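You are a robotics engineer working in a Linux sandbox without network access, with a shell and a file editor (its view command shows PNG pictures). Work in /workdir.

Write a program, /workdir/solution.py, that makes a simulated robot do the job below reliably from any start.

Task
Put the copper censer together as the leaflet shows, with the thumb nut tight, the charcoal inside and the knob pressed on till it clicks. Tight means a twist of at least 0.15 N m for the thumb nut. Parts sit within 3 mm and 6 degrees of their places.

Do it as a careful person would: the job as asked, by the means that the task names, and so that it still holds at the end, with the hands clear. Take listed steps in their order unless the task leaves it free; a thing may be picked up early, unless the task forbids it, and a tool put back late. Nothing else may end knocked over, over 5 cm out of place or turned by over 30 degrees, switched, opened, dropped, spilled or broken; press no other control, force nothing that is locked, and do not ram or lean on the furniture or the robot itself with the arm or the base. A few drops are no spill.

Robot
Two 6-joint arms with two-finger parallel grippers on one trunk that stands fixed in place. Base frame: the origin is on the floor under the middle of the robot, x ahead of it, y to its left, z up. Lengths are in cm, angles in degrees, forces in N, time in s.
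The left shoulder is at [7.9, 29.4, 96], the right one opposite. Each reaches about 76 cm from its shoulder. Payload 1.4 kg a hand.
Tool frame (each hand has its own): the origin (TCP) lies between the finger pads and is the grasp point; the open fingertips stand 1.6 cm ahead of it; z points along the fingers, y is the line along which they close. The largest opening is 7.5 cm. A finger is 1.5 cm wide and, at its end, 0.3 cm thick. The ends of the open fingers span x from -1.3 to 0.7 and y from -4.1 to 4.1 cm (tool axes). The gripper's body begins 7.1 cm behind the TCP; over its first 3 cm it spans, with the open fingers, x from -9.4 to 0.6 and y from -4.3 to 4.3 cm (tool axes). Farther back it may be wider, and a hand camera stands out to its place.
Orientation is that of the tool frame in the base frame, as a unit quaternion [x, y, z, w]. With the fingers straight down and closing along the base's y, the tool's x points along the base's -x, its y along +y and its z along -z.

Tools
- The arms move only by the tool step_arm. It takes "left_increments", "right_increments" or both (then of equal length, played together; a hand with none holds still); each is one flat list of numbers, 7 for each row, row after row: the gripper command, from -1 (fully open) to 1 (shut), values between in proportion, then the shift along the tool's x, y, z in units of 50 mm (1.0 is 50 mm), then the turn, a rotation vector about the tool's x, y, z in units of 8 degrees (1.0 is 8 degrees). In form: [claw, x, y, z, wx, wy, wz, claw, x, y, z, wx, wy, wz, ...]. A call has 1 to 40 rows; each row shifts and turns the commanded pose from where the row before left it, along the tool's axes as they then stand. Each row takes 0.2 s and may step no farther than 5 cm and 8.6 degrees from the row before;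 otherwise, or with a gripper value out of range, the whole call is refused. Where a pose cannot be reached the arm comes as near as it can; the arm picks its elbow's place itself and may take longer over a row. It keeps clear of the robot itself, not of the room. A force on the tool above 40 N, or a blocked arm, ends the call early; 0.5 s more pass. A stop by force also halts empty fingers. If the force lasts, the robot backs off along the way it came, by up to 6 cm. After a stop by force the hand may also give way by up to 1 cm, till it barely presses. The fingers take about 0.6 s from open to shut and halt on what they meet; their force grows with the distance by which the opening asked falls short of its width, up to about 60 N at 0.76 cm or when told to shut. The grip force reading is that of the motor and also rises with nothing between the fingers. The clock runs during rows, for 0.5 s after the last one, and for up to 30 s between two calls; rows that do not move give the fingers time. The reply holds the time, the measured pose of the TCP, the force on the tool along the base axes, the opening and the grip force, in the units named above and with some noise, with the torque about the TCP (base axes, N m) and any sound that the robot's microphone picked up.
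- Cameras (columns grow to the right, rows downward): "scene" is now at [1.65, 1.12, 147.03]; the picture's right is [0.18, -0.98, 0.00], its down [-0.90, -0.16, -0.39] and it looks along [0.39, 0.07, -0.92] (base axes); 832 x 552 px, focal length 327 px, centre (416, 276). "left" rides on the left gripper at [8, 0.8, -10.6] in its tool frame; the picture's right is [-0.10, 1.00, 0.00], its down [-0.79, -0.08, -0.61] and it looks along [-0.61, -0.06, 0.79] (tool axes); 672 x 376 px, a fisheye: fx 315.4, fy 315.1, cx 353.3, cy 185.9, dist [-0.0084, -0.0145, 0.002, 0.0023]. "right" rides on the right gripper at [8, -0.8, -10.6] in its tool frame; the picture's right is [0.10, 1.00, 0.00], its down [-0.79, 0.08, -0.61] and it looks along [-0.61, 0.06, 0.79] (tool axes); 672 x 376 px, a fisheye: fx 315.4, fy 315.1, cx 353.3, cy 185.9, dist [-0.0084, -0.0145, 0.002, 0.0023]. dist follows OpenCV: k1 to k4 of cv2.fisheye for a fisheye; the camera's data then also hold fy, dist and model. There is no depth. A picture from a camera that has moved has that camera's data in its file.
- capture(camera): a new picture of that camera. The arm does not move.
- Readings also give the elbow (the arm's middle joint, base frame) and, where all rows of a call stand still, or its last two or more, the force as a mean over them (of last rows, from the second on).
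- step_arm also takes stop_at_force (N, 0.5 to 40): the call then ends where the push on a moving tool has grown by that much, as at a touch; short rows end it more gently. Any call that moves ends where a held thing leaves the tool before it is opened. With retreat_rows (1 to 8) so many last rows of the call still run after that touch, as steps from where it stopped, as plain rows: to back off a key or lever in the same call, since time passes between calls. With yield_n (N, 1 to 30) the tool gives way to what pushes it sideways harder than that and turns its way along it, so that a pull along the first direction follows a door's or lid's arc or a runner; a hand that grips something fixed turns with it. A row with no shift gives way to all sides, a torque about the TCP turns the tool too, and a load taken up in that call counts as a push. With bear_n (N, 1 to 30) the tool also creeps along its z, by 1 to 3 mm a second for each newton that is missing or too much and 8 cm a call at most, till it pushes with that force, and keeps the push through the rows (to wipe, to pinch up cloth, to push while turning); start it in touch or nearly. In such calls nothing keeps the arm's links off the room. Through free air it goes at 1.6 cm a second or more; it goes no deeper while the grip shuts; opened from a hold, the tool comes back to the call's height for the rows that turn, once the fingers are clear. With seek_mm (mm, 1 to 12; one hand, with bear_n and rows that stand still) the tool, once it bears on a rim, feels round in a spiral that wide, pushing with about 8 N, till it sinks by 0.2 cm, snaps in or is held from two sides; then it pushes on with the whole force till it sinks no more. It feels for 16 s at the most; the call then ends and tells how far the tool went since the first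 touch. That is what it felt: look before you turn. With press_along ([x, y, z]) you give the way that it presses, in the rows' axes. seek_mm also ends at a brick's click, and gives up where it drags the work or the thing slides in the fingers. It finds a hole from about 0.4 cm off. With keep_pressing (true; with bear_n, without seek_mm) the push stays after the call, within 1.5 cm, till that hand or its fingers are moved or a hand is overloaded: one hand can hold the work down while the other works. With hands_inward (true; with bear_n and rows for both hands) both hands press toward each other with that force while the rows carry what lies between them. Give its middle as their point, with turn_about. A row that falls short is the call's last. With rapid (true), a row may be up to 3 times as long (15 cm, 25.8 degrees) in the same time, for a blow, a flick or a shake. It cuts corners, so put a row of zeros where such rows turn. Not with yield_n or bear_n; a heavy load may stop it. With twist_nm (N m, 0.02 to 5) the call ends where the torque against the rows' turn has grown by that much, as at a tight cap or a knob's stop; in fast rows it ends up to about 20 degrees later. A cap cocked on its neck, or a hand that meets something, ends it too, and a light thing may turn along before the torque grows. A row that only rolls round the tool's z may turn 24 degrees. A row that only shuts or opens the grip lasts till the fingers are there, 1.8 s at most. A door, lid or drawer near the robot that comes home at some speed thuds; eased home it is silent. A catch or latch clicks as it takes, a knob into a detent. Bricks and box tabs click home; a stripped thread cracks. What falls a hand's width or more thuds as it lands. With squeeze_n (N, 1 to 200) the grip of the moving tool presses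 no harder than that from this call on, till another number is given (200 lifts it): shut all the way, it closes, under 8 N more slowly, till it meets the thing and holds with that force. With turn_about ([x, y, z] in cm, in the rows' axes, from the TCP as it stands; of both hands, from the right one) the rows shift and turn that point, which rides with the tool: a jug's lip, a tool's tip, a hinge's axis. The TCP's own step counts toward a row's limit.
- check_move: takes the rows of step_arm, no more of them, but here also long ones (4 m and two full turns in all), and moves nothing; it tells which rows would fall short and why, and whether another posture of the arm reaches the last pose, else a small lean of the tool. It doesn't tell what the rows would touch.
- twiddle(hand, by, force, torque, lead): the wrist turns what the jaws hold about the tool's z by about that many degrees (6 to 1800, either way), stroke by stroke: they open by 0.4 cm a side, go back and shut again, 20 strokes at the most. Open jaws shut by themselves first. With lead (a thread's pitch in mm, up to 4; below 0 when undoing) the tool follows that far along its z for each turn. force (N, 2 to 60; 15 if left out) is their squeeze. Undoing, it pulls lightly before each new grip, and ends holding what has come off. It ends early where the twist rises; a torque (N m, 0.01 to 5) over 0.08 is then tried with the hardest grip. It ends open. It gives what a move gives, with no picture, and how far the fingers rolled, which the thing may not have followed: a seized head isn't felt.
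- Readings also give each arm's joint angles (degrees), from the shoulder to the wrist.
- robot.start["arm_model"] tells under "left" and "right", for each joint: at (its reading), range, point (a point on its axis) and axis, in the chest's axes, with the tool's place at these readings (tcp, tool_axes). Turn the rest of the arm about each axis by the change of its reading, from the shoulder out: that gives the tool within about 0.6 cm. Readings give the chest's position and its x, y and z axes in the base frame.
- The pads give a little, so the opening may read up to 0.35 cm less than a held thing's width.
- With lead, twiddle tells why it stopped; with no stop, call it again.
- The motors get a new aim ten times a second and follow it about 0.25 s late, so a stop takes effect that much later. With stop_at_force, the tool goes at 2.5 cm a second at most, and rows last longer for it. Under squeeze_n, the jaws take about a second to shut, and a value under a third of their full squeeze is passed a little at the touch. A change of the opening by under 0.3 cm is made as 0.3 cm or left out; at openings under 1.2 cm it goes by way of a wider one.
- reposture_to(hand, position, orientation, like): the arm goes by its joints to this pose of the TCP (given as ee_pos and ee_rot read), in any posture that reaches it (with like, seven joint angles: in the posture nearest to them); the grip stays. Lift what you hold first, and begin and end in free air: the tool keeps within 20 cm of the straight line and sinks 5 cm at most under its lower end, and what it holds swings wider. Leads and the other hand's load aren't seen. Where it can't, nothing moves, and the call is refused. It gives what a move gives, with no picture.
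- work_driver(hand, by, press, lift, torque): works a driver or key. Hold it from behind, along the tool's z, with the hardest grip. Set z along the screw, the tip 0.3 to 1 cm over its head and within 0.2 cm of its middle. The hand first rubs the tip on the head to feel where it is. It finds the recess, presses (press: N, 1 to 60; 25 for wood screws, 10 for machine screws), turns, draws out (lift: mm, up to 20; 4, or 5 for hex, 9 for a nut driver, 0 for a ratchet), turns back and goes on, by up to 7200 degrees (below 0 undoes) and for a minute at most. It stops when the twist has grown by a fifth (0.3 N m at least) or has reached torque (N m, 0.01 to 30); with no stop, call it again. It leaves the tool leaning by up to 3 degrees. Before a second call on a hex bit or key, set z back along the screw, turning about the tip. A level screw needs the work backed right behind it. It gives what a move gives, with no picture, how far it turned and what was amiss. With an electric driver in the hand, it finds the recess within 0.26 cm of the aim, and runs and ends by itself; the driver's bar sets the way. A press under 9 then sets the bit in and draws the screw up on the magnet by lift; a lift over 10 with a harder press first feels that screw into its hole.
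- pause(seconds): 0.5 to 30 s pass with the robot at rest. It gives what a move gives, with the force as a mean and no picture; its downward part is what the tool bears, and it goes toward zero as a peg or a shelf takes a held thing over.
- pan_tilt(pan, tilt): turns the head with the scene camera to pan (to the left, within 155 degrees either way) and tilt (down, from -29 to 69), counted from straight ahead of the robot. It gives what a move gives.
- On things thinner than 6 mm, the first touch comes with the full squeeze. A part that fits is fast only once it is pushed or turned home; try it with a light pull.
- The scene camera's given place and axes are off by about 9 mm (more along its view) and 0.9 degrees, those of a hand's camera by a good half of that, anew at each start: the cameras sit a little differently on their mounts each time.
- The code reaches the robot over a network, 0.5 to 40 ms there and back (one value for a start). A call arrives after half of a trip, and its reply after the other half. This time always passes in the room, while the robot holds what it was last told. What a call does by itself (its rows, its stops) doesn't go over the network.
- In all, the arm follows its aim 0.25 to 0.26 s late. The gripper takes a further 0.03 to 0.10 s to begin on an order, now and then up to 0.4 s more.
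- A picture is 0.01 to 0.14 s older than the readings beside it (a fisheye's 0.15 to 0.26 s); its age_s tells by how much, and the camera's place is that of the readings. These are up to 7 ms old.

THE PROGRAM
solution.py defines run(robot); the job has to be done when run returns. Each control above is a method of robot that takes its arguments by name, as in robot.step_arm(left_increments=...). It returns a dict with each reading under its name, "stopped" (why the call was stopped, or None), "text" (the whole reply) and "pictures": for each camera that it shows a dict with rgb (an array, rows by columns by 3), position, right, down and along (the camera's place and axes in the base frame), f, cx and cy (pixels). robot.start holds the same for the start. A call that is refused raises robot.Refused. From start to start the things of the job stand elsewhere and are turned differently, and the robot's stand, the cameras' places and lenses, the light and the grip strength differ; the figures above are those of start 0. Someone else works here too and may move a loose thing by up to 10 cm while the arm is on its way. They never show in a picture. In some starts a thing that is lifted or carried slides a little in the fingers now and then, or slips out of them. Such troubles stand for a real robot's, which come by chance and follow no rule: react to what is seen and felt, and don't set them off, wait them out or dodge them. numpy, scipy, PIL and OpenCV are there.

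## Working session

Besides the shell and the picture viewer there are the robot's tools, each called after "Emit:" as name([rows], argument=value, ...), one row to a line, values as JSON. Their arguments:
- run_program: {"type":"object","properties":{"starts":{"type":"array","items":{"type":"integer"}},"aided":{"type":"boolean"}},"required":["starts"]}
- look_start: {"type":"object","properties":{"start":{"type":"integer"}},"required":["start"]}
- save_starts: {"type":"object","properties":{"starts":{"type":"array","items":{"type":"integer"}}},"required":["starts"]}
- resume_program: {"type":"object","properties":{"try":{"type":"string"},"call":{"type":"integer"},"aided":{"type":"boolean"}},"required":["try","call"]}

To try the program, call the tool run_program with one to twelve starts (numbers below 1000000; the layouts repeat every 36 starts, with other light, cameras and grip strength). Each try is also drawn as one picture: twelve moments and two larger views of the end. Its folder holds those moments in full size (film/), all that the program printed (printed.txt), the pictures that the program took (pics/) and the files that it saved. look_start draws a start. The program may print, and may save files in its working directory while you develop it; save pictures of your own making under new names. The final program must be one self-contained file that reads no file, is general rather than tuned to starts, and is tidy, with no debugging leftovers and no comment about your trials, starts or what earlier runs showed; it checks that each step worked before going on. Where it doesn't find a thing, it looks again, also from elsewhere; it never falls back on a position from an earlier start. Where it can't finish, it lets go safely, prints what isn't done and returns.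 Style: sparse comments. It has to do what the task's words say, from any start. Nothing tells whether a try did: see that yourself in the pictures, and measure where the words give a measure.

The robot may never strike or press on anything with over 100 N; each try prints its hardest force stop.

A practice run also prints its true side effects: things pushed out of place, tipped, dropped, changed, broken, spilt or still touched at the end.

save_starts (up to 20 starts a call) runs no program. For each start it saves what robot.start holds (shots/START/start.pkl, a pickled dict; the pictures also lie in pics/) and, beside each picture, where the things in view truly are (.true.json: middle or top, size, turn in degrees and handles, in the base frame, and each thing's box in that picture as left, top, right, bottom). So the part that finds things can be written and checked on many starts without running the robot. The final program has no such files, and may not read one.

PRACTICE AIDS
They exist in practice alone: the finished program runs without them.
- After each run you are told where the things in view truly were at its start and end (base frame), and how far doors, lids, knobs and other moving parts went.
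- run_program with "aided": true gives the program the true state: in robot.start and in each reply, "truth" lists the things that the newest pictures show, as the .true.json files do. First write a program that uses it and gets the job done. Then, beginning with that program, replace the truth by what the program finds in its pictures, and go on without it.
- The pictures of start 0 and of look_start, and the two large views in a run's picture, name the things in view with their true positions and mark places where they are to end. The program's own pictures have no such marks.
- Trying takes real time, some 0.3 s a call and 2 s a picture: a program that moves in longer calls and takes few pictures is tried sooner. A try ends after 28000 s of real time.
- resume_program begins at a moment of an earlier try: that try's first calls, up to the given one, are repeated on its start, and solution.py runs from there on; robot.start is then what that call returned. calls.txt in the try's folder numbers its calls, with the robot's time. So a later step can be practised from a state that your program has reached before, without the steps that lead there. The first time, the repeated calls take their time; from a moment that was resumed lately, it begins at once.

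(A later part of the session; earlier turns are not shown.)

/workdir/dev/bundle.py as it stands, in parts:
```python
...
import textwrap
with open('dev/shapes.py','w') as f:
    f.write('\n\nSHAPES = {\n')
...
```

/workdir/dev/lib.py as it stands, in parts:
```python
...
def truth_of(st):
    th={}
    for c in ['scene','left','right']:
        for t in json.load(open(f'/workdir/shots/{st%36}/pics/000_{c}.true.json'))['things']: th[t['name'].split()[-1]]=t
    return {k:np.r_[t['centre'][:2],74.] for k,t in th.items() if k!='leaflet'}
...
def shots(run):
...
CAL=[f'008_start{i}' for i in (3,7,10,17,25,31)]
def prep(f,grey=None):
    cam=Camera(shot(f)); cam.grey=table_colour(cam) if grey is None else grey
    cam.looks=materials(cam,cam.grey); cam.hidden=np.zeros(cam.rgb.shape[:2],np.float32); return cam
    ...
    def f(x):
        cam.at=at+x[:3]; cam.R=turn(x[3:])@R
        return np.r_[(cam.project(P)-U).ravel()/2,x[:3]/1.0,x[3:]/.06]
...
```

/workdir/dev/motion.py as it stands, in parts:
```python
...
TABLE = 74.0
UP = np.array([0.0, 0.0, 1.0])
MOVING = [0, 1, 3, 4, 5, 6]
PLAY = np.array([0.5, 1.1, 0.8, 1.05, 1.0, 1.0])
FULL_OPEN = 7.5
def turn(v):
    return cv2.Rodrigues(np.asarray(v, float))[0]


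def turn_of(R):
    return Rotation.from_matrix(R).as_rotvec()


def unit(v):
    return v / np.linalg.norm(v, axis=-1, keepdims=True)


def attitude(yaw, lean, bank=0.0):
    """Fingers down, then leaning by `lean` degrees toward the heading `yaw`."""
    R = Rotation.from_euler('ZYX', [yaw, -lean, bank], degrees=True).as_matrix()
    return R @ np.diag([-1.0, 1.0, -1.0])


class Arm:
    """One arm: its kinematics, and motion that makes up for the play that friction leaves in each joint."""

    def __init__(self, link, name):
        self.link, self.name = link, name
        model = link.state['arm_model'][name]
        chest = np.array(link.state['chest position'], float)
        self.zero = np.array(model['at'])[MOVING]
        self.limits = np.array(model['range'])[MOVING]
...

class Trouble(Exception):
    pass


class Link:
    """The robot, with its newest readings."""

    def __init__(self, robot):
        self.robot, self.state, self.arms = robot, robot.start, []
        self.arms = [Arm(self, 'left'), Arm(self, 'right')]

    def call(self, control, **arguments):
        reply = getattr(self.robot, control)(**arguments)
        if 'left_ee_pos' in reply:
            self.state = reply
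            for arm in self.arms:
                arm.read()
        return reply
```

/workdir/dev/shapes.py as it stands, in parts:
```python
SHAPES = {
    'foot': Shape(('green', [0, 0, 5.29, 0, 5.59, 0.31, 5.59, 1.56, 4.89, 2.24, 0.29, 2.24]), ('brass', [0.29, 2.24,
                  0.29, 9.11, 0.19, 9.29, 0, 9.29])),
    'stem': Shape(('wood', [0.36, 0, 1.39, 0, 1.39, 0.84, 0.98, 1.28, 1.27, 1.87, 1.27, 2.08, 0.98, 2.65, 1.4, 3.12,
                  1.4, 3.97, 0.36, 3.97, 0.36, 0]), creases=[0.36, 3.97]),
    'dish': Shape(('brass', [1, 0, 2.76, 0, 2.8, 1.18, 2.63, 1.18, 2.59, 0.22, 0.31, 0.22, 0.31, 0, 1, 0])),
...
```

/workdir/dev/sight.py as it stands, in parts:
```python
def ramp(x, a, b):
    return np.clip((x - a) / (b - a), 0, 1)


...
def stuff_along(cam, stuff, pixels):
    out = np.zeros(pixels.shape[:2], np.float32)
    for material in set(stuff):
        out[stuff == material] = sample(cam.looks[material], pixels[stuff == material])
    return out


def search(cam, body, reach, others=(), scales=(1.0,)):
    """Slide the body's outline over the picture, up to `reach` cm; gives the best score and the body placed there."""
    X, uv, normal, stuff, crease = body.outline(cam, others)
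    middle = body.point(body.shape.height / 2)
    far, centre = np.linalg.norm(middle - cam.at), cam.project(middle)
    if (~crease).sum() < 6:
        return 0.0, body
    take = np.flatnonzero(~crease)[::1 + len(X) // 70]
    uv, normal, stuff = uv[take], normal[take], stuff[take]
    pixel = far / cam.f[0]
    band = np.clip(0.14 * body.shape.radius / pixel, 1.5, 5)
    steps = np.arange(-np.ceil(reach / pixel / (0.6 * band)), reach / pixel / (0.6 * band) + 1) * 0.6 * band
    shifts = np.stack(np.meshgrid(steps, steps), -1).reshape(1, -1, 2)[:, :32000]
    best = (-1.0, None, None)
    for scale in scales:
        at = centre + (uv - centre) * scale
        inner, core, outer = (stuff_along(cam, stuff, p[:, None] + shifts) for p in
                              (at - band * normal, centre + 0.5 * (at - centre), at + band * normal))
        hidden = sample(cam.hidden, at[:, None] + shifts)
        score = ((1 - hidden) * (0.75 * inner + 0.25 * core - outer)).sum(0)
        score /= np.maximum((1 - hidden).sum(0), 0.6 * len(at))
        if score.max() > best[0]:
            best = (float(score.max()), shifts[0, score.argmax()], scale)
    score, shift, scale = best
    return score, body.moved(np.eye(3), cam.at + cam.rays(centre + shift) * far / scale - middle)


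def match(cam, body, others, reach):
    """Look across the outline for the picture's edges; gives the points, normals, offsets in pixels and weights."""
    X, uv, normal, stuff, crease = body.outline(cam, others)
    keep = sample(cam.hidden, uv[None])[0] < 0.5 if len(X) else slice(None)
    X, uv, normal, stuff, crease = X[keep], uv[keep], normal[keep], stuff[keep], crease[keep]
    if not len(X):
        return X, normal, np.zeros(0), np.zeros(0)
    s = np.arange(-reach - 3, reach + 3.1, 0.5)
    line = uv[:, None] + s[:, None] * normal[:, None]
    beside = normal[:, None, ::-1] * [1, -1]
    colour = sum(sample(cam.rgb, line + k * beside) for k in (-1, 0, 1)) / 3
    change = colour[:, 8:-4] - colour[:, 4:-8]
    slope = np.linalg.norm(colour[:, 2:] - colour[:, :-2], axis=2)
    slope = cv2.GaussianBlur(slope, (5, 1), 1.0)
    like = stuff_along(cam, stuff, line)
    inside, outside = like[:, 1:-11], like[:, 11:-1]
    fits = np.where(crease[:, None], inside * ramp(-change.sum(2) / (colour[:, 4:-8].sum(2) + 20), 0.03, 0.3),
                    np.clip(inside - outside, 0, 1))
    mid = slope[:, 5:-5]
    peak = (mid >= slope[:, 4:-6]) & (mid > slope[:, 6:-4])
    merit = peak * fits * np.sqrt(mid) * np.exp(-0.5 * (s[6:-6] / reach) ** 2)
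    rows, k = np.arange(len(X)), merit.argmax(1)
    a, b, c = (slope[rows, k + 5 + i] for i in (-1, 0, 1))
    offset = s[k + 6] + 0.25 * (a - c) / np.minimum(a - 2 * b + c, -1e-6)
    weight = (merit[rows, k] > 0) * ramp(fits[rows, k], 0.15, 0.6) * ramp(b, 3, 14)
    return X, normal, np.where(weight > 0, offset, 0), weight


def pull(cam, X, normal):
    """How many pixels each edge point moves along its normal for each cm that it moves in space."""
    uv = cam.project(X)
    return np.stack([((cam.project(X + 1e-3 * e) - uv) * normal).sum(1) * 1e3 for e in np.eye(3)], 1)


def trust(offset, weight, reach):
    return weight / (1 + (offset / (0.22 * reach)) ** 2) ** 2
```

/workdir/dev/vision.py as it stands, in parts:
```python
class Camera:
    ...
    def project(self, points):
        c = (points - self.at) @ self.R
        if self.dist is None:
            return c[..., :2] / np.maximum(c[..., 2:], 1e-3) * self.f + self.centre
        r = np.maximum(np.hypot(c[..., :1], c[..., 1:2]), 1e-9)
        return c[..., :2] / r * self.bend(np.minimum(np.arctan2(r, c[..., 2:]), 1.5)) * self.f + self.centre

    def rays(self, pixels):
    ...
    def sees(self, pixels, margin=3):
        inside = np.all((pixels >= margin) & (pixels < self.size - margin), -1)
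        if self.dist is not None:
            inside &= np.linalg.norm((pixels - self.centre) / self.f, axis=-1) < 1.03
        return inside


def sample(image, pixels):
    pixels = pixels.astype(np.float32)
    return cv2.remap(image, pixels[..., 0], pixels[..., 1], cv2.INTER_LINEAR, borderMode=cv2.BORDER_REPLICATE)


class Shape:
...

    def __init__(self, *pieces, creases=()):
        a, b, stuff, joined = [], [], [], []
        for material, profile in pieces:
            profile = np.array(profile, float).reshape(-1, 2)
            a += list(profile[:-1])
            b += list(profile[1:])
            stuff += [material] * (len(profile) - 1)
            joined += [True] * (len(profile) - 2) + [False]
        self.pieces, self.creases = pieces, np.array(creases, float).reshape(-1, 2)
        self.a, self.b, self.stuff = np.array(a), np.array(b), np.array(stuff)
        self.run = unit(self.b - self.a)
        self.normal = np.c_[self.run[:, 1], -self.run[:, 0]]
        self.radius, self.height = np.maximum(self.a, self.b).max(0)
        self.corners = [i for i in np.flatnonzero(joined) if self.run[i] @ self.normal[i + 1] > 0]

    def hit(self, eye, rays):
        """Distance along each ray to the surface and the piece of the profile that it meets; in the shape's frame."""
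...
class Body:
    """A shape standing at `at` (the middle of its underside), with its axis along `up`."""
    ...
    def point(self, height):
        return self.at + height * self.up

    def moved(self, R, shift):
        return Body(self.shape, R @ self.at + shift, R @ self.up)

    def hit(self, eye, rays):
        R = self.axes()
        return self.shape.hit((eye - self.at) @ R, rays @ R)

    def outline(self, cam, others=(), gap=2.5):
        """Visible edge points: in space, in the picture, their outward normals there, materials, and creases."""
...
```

View /workdir/pics/m1.png

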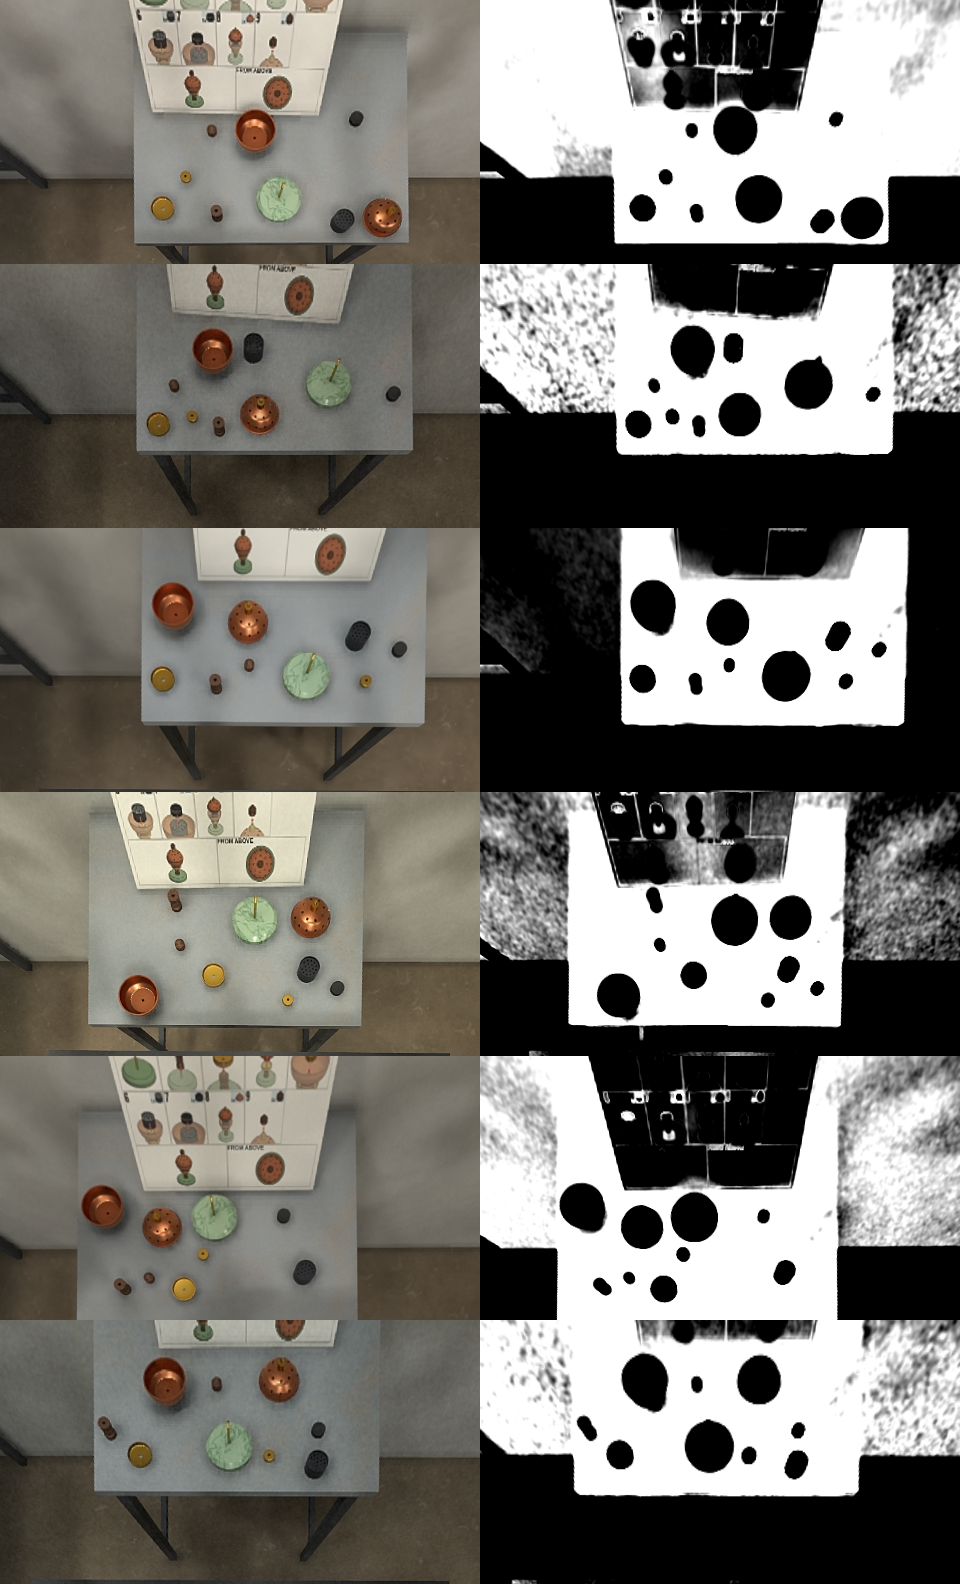

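```bash
cd /workdir; cp dev/motion.py dev/motion_old.py; python3 - <<'E'
s=open('dev/motion.py').read()
a=s.index('class Arm:'); b=s.index('class Trouble')
new='''class Trouble(Exception):
    pass


class Arm:
    """One arm. Poses are true ones, as far as its camera tells; moves make up for the play in each joint."""

    def __init__(self, link, name):
        self.link, self.name = link, name
        model = link.state['arm_model'][name]
        chest = np.array(link.state['chest position'], float)
        self.zero = np.array(model['at'])[MOVING]
        self.limits = np.array(model['range'])[MOVING]
        self.points = np.array(model['point'])[MOVING] + chest
        self.axes = unit(np.array(model['axis'])[MOVING])
        self.tcp = np.array(model['tcp']) + chest
        self.tool = Rotation.from_matrix(np.array(model['tool_axes']).T).as_matrix()
        self.base = self.points[0, :2]
        self.side = 1 if self.base[1] > 0 else -1
        self.claw = -1.0
        self.shift, self.twist, self.sag = np.zeros(3), np.zeros(3), np.zeros(6)
        self.doubt = np.diag(np.r_[[0.5] * 3, [0.05] * 3] ** 2)
        self.load = self.hold = self.mount = self.grey = None
        self.read()
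        self.aim, self.seen_from = self.q.copy(), self.p

    def chain(self, q):
        """The tool's pose as the motors tell it, with each joint's axis and a point on that."""
        R, t, axes, points = np.eye(3), np.zeros(3), [], []
        for a, p, d in zip(self.axes, self.points, np.radians(q - self.zero)):
            axes.append(R @ a)
            points.append(R @ p + t)
            Q = turn(a * d)
            t, R = t + R @ (p - Q @ p), R @ Q
        return R @ self.tcp + t, R @ self.tool, np.array(axes), np.array(points)

    def jacobian(self, q):
        p, R, axes, points = self.chain(q)
        return p + self.shift, turn(self.twist @ axes[3:]) @ R, np.vstack([np.cross(axes, p - points).T, axes.T])

    def fk(self, q):
        p, R, axes, _ = self.chain(q)
        return p + self.shift, turn(self.twist @ axes[3:]) @ R

    def ik(self, p, R, q=None, spare=0.0):
        """Joint angles for a pose, or None where it is out of reach."""
        q = np.array([-self.side * self.heading(p), 25, 90, 55, 90, 0] if q is None else q, float)
        weight = np.array([1, 1, 1, 20, 20, 20.0])
        low, high = self.limits[:, 0] + 2 + spare, self.limits[:, 1] - 2 - spare
        low[2] = 24 + 2 * spare
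        for _ in range(25):
            p0, R0, J = self.jacobian(q)
            e, J = np.r_[p - p0, turn_of(R @ R0.T)] * weight, J * weight[:, None]
            if np.abs(e).max() < 2e-3:
                return q
            d = np.degrees(np.linalg.solve(J.T @ J + 0.05 * np.eye(6), J.T @ e))
            q = np.clip(q + d * min(1, 25 / np.abs(d).max()), low, high)
        return None

    def heading(self, p):
        return np.degrees(np.arctan2(p[1] - self.base[1], p[0] - self.base[0]))

    def read(self):
        """Take the readings; the TCP's and the elbow's places refine the rounded joint angles."""
        s, n = self.link.state, self.name
        q = np.array(s[n + '_joint angles'])[MOVING]
        p, R, axes, points = self.chain(q)
        elbow = np.zeros((3, 6))
        elbow[:, :2] = np.cross(axes[:2], points[2] - points[:2]).T
        read = Rotation.from_quat(s[n + '_ee_rot']).as_matrix()
        A = np.vstack([np.cross(axes, p - points).T / 0.01, axes.T / 7e-4, elbow / 0.015, np.eye(6) / 5e-4])
        b = np.r_[(s[n + '_ee_pos'] - p) / 0.01, turn_of(read @ R.T) / 7e-4,
                  (s[n + '_elbow'] - points[2]) / 0.015, np.zeros(6)]
        self.q = q + np.degrees(np.linalg.lstsq(A, b, rcond=None)[0])
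        self.p, self.R = self.fk(self.q)
        self.width = s[n + '_gripper_width']

    def correct(self, shift, twist):
        self.shift = self.shift + shift
        self.twist = self.twist + np.linalg.solve(self.chain(self.q)[2][3:].T, twist)
        self.p, self.R = self.fk(self.q)

    def held(self):
        return self.hold.moved(self.R, self.p)

    def play(self, aims, **options):
        """Send a list of joint aims as rows; returns why the arm stopped early, if it did."""
        for i in range(0, len(aims), 40):
            rows, (p0, R0) = [], self.chain(self.aim)[:2]
            for q in aims[i:i + 40]:
                p, R = self.chain(q)[:2]
                rows += [self.claw, *(R0.T @ (p - p0) / 5), *(np.degrees(turn_of(R0.T @ R)) / 8)]
                p0, R0, self.aim = p, R, q
            reply = self.link.call('step_arm', **{self.name + '_increments': [float(v) for v in rows]}, **options)
            if reply['stopped']:
                self.aim = self.q + self.sag
                return reply['stopped']
        return None

    def follow(self, path, free=True, **options):
        """Run through a joint path, leading each joint by its play in the way that it goes."""
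        start, path = self.q.copy(), np.array(path)
        lead = self.aim - start - self.sag
        anchor, aims = start.copy(), []
        for q in path:
            going = np.abs(q - anchor) > 0.06
            wanted = np.where(going, np.sign(q - anchor) * PLAY, np.clip(lead, -PLAY, PLAY))
            lead = lead + np.clip(wanted - lead, -2.5, 2.5)
            anchor = np.where(going, q, anchor)
            aims.append(q + self.sag + lead)
        stopped = self.play(self.in_steps(aims + aims[-1:]), **options)
        if free and not stopped:
            late = path[-1] - (path[-4] if len(path) > 3 else start)
            driven = (np.abs(late) > 0.06) & (np.abs(self.q - start) > 0.15) & (np.sign(late) == np.sign(lead))
            off = self.aim - self.q - self.sag
            self.sag = self.sag + np.where(driven, 0.7 * (path[-1] - self.q), 0.7 * (off - np.clip(off, -PLAY, PLAY)))
        return stopped

    def in_steps(self, aims):
        out, last = [], self.aim
        for q in aims:
            (p0, R0), (p1, R1) = self.fk(last), self.fk(q)
            n = int(max(np.linalg.norm(p1 - p0) / 4.5, np.degrees(np.linalg.norm(turn_of(R0.T @ R1))) / 8)) + 1
            out += [last + (q - last) * (k + 1) / n for k in range(n)]
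            last = q
        return out

    def line(self, p, R, step, q=None):
        """Joint path along a straight line, eased at both ends; None where part of it is out of reach."""
        q = self.q if q is None else q
        p0, R0 = self.fk(q)
        w = turn_of(R @ R0.T)
        path = []
        for u in eased(max(np.linalg.norm(p - p0) / step, np.degrees(np.linalg.norm(w)) / (2.0 + step))):
            q = self.ik(p0 + u * (p - p0), turn(u * w) @ R0, q)
            if q is None:
                return None
            path.append(q)
        return path

    def sweep(self, goal, step=3.0, q=None):
        """Joint path straight in the joints."""
        q = self.q if q is None else q
        rows = max(np.linalg.norm(self.fk(goal)[0] - self.fk(q)[0]) / step, np.abs(goal - q).max() / (2.0 + step))
        return [q + u * (goal - q) for u in eased(rows)]

    def go(self, p, R=None, step=1.5, **options):
        path = self.line(np.asarray(p, float), self.R if R is None else R, step)
        if path is None:
            raise Trouble(f'the {self.name} arm cannot reach {np.round(p, 1)}')
        return self.follow(path, **options)

    def nudge(self, point, goal, within=0.04, tries=5):
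        """Bring a point of the tool (tool axes) over `goal` with the wrist alone, which moves the most finely."""
        for _ in range(tries):
            now = self.p + self.R @ point
            miss = (goal - now)[:2]
            if np.linalg.norm(miss) < within:
                break
            _, _, axes, points = self.chain(self.q)
            need = np.zeros(6)
            need[3:5] = np.degrees(np.linalg.solve(np.cross(axes[3:5], now - points[3:5])[:, :2].T, miss))
            way = np.sign(need) * (np.abs(need) > 1.2 * within)
            slack = np.maximum(0.85 * PLAY - way * (self.aim - self.q - self.sag), 0)
            aim = self.aim + way * (np.minimum(np.abs(need), 2.5) + slack)
            self.play([(self.aim + aim) / 2, aim, aim])

    def grip(self, width, squeeze=200, rows=2):
        self.claw = float(np.clip(1 - 2 * width / FULL_OPEN, -1, 1))
        self.play([self.aim] * rows, squeeze_n=squeeze)


'''
s=s[:a]+new+s[s.index('class Link:'):]
s=s.replace('''def attitude(''','''def eased(rows):
    """Shares of a move, one for each row, slow at both ends."""
    n = int(1.4 * rows) + 1
    u = np.arange(1, n + 1) / n
    return 0.25 * u + 0.75 * u * u * (3 - 2 * u)


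def attitude(''')
open('dev/motion.py','w').write(s)

s=open('dev/sight.py').read()
a=s.index('def search('); b=s.index('def match(')
s=s[:a]+'''def search(cam, bodies, reach, others=(), scales=(1.0,)):
    """Slide the bodies' outline over the picture, up to `reach` cm; gives the best score and the shift in space."""
    uv, normal, stuff, core = [], [], [], []
    for body in bodies:
        _, at, out, material, crease = body.outline(cam, [b for b in [*bodies, *others] if b is not body])
        uv, normal, stuff = [*uv, *at[~crease]], [*normal, *out[~crease]], [*stuff, *material[~crease]]
        core += list((at[~crease] + cam.project(body.point(body.shape.height / 2))) / 2)
    if len(uv) < 12:
        return None, np.zeros(3)
    uv, normal, stuff, core = (np.array(v)[::1 + len(uv) // 90] for v in (uv, normal, stuff, core))
    middle = np.mean([body.point(body.shape.height / 2) for body in bodies], 0)
    far, centre = np.linalg.norm(middle - cam.at), cam.project(middle)
    pixel = far / cam.f[0]
    band = np.clip(0.14 * max(body.shape.radius for body in bodies) / pixel, 1.5, 4)
    n = min(int(reach / pixel / (0.6 * band)) + 1, 60)
    steps = np.arange(-n, n + 1) * 0.6 * band
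    shifts = np.stack(np.meshgrid(steps, steps), -1).reshape(1, -1, 2)
    best = (-1.0, None, None)
    for scale in scales:
        at, deep = (centre + (p - centre) * scale for p in (uv, core))
        inner, within, outer = (stuff_along(cam, stuff, p[:, None] + shifts) for p in
                                (at - band * normal, deep, at + band * normal))
        shown = 1 - sample(cam.hidden, at[:, None] + shifts)
        share = 0.25 * (len(bodies) == 1 and bodies[0].shape.solid)
        score = (shown * ((1 - share) * inner + share * within - outer)).sum(0)
        score /= np.maximum(shown.sum(0), 0.45 * len(at))
        if score.max() > best[0]:
            best = (float(score.max()), shifts[0, score.argmax()], scale)
    score, shift, scale = best
    return score, cam.at + cam.rays(centre + shift) * far / scale - middle


'''+s[b:]
s=s[:s.index('def pull(')]+'''def pull(cam, X, normal):
    """How many pixels each edge point moves along its normal for each cm that it moves in space."""
    uv = cam.project(X)
    return np.stack([((cam.project(X + 1e-3 * e) - uv) * normal).sum(1) * 1e3 for e in np.eye(3)], 1)


def evidence(cam, body, others, reach):
    """The edges found for a body: points, pulls, offsets, weights for a fit, and the share that fits."""
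    X, normal, offset, weight = match(cam, body, others, reach)
    weight = weight / (1 + (offset / (0.25 * reach)) ** 2) ** 2
    share = weight.sum() / max(len(X), 15)
    return X, pull(cam, X, normal), offset, weight / 0.4 ** 2 / (1 + weight.sum() / 50), share


def fit_body(cam, body, others, loose, tilt, start=None):
    """Fit a body's place and axis to the picture, within about `loose` cm and `tilt` degrees of where it is."""
    prior = np.diag(1 / np.r_[np.ones(3) * loose, np.ones(3) * np.radians(tilt)] ** 2)
    middle, x = body.point(body.shape.height / 2), np.r_[np.zeros(3) if start is None else start, 0, 0, 0]
    for reach in (6, 4, 3, 2, 2, 0):
        fitted = body.moved(turn(x[3:]), middle + x[:3] - turn(x[3:]) @ middle)
        if reach:
            X, G, offset, weight, share = evidence(cam, fitted, others, reach)
            J = np.c_[G, np.cross(X - middle - x[:3], G)]
            x += np.linalg.solve(J.T @ (J * weight[:, None]) + prior, J.T @ (weight * offset) - prior @ x)
    return fitted, share
'''
open('dev/sight.py','w').write(s)
s=open('dev/vision.py').read()
s=s.replace("def __init__(self, *pieces, creases=()):","def __init__(self, *pieces, creases=(), solid=True):")
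s=s.replace("self.pieces, self.creases = pieces, np.array(creases, float).reshape(-1, 2)","self.solid, self.creases = solid, np.array(creases, float).reshape(-1, 2)")
open('dev/vision.py','w').write(s)
s=open('dev/shapes.py').read()
s=s.replace("0.29, 9.11, 0.19, 9.29, 0, 9.29])),","0.29, 9.11, 0.19, 9.29, 0, 9.29]), solid=False),")
open('dev/shapes.py','w').write(s)
E
cat > dev/survey.py <<'E'


def on_level(cam, point, z):
    """Where the ray through a point meets the level z."""
    return cam.at + (point - cam.at) * (z - cam.at[2]) / (point[2] - cam.at[2])


def ring(n):
    angle = np.arange(n) * 2 * np.pi / n
    return np.c_[np.cos(angle), np.sin(angle), 0 * angle]


def table_around(cam, body):
    """The share of the ground round a body that looks like the table."""
    rings = np.stack([body.at + ring(24) * (body.shape.radius + gap) for gap in (1.2, 2.2)])
    free = np.isinf(body.hit(cam.at, unit(rings.reshape(-1, 3) - cam.at))[0])
    return float(sample(cam.looks['table'], cam.project(rings)).ravel()[free].mean())


def find_on_table(cam, shape, known):
    """The place where the scene picture best shows this shape, apart from the known bodies; or None."""
    best, half = (0.55, None), UP * shape.height / 2
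    tile = np.stack(np.meshgrid(np.arange(-4, 4.1, 0.5), np.arange(-4, 4.1, 0.5), [half[2]]), -1)[:, :, 0]
    for x in np.arange(25, 78, 7.0):
        for y in np.arange(-56, 57, 7.0):
            body = Body(shape, [x, y, TABLE])
            uv = cam.project(body.at + tile)
            if (sample(cam.looks[shape.stuff[0]], uv) * cam.sees(uv)).sum() < 4:
                continue
            for reach, scales in ((4.0, (1.0,)), (0.8, (0.95, 1.05))):
                score, shift = search(cam, [body], reach, scales=scales)
                body = Body(shape, on_level(cam, body.at + shift + half, TABLE + half[2]) - half)
            ray = unit(body.at + half - cam.at)[None]
            if score and score > best[0] and all(np.isinf(other.hit(cam.at, ray)[0][0]) for other in known):
                best = max(best, (score * ramp(table_around(cam, body), 0.1, 0.45), body.at), key=lambda b: b[0])
    return best[1]


def find_bounds(cam, parts):
    """The table's front edge (x), the span of y that surely is table, and the leaflet's foot (x, least y, most y)."""
    low = min(part.at[1] - part.shape.radius for part in parts)
    high = max(part.at[1] + part.shape.radius for part in parts)
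    xs, ys = np.arange(18, 85, 0.5), np.arange(low - 5, high + 5, 0.5)
    uv = cam.project(np.stack(np.meshgrid(xs, ys, [TABLE], indexing='ij'), -1)[:, :, 0])
    table = sample(cam.looks['table'], uv)[:, np.abs(ys - (low + high) / 2) < 20].mean(1) > 0.8
    front = min([part.at[0] - part.shape.radius for part in parts] + list(xs[table][:1] + 2.0))
    colour = sample(cv2.blur(cam.rgb, (3, 3)), uv) / cam.grey
    paper = (colour.min(2) > 1.05) & (colour[..., 1] > 1.13) & (xs > front + 15)[:, None]
    rows = np.flatnonzero(paper.sum(1) > 40)
    if not len(rows):
        return front, (low, high), (max(part.at[0] + part.shape.radius for part in parts), low, high)
    span = ys[paper[rows[0]:rows[0] + 6].mean(0) > 0.5]
    return front, (low, high), (xs[rows[0]] - 1.0, np.median(span) - 24, np.median(span) + 24)
E
cat > /tmp/a.py <<'E'
exec(open('/workdir/dev/lib.py').read())
import time
for run in CAL:
  for l in (shots(run)[0],shots(run)[-1]):
    cam=prep(l['file']); T=truth_of(int(run.split('start')[1])); t=time.time(); K={}
    for n in ('foot','lid','bowl','dish','pan','stem','disc','nut','knob'):
        at=find_on_table(cam,SHAPES[n],K.values())
        if at is not None: K[n]=Body(SHAPES[n],at)
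    print(run,round(time.time()-t,1),np.array([np.linalg.norm(K[n].at-T[n]) if n in K else -1 for n in T]),[np.round(v,1) for v in find_bounds(cam,list(K.values()))])
E
python3 /tmp/a.py
```

```text
008_start3 1.3 [1.84 1.58 1.61 2.14 1.79 2.62 2.2  1.82 1.94] [np.float64(25.5), array([-39.9,  22.1]), array([ 56.5, -19.2,  28.8])]
008_start3 1.3 [1.85 1.58 1.61 1.87 1.79 2.62 1.88 1.82 1.94] [np.float64(25.5), array([-40.3,  22.1]), array([ 56.5, -19.5,  28.5])]
008_start7 1.9 [2.76 2.01 2.03 2.33 2.56 2.32 2.02 2.02 2.21] [np.float64(40.0), array([-39.4,  23.2]), array([ 71. , -29.4,  18.6])]
008_start7 1.7 [2.76 2.01 2.03 2.33 2.47 2.32 2.03 2.02 2.12] [np.float64(40.0), array([-39.4,  23.2]), array([ 71. , -29.4,  18.6])]
008_start10 1.6 [2.   1.98 1.94 2.28 2.48 2.42 2.36 2.29 2.14] [np.float64(38.0), array([-40.9,  22. ]), array([ 71.5, -34.9,  13.1])]
008_start10 2.3 [2.   1.98 1.86 2.28 2.48 2.39 2.36 2.22 2.14] [np.float64(38.0), array([-40.9,  22.1]), array([ 71.5, -34.9,  13.1])]
008_start17 2.0 [2.43 2.43 2.19 2.41 1.9  1.69 2.16 1.9  2.31] [np.float64(27.2), array([-25.6,  28.7]), array([ 61. , -18.6,  29.4])]
008_start17 2.0 [2.43 2.43 2.19 2.41 1.9  1.69 2.16 1.9  2.31] [np.float64(27.2), array([-25.6,  28.7]), array([ 61. , -18.6,  29.4])]
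008_start25 1.6 [2.76 2.38 2.43 2.74 2.29 2.52 2.32 2.43 2.47] [np.float64(20.5), array([-18.1,  37.2]), array([ 51. , -20.9,  27.1])]
008_start25 1.3 [2.76 2.38 2.43 2.26 2.29 2.52 2.32 2.52 3.03] [np.float64(20.5), array([-18.1,  37.4]), array([ 51. , -20.9,  27.1])]
008_start31 1.4 [1.83 2.43 2.18 2.69 2.04 2.21 2.51 2.14 2.59] [np.float64(43.5), array([-21.1,  33.8]), array([ 78.5, -25.3,  22.7])]
008_start31 1.8 [1.83 2.77 2.18 9.31 1.99 2.21 2.51 2.14 2.59] [np.float64(43.5), array([-21. ,  33.9]), array([ 78.5, -25.2,  22.8])]
```

```bash
cd /workdir; cat > /tmp/a.py <<'E'
exec(open('/workdir/dev/lib.py').read())
def go(f,T):
    cam=prep(f); K={}
    for n in ('foot','lid','bowl','dish','pan','stem','disc','nut','knob'):
        at=find_on_table(cam,SHAPES[n],K.values())
        if at is not None: K[n]=Body(SHAPES[n],at)
    E=np.array([K[n].at-T[n] for n in K if n in T]); m=np.median(E,0); print(f[-40:],len(K),m[:2],np.linalg.norm(E-m,axis=1), cam.at)
for run in CAL: go(shots(run)[0]['file'],truth_of(int(run.split('start')[1])))
for st in (3,7,10,17,25,31,0,1,2,4,5): go(f'shots/{st}/pics/000_scene.png',truth_of(st))
E
python3 /tmp/a.py
```

```text
rkdir/runs/008_start3/pics/006_scene.png 9 [-1.39  1.27] [0.37 0.74 0.33 0.46 0.39 0.41 0.76 0.5  0.44] [  3.08  -0.01 148.23]
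rkdir/runs/008_start7/pics/005_scene.png 9 [-2.12  0.4 ] [0.7  0.16 0.18 0.23 0.43 0.16 0.55 0.17 0.29] [  3.1   -0.01 148.25]
kdir/runs/008_start10/pics/006_scene.png 9 [ 1.39 -1.46] [0.02 0.46 0.49 0.15 0.58 0.14 0.63 0.52 0.17] [  3.11  -0.01 148.26]
kdir/runs/008_start17/pics/006_scene.png 9 [ 1.08 -1.83] [0.35 0.24 0.44 0.12 0.29 0.47 0.49 0.43 0.33] [  3.1    0.   148.24]
kdir/runs/008_start25/pics/006_scene.png 9 [-2.42 -0.07] [0.47 0.11 0.33 0.01 0.21 0.1  0.09 0.11 0.09] [  3.08   0.02 148.23]
kdir/runs/008_start31/pics/006_scene.png 9 [2.15 0.1 ] [0.32 0.51 0.58 0.36 0.61 0.63 0.64 0.26 0.45] [  3.09  -0.01 148.24]
shots/3/pics/000_scene.png 7 [-1.51  1.36] [0.32 0.54 0.73 0.62 0.16 0.34 0.75] [  2.06   0.12 147.28]
shots/7/pics/000_scene.png 8 [-2.13  0.05] [ 0.22  0.07  0.16  0.5   0.22 17.85  0.01  0.08] [  3.84   1.33 149.27]
shots/10/pics/000_scene.png 7 [ 1.41 -1.51] [ 0.21  0.31  0.1   0.23 49.4   0.49  0.15] [  3.3   -0.63 148.49]
shots/17/pics/000_scene.png 8 [ 0.86 -1.76] [0.34 0.36 0.74 0.32 0.22 0.36 0.25 0.41] [  2.36  -0.13 147.53]
shots/25/pics/000_scene.png 8 [-2.16 -0.71] [ 0.37  0.18  0.14 52.64  0.01  8.54  0.05  0.06] [  1.98   2.13 147.5 ]
shots/31/pics/000_scene.png 6 [2.11 0.11] [ 0.28  0.48  0.52 31.93  0.33  0.49] [  4.02   0.02 149.37]
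shots/0/pics/000_scene.png 9 [-0.62 -0.45] [0.12 0.41 0.24 0.25 0.34 0.17 0.03 0.2  0.  ] [  1.65   1.12 147.03]
shots/1/pics/000_scene.png 7 [0.05 0.27] [ 0.42  0.16  0.03  0.38  0.   32.4   0.15] [  2.93  -0.68 148.09]
shots/2/pics/000_scene.png 7 [0.74 0.3 ] [ 0.28 50.12  0.29  0.63 10.71  0.31  0.09] [  2.76  -0.23 147.91]
shots/4/pics/000_scene.png 7 [-1.2   0.02] [ 0.5  47.43 44.93  0.02  0.41  0.27  0.1 ] [  3.56   1.91 149.05]
shots/5/pics/000_scene.png 9 [0.4  0.15] [ 0.02  0.45  0.56  0.48 18.38  0.32 18.3   0.3   0.08] [  2.96  -0.25 148.11]
```

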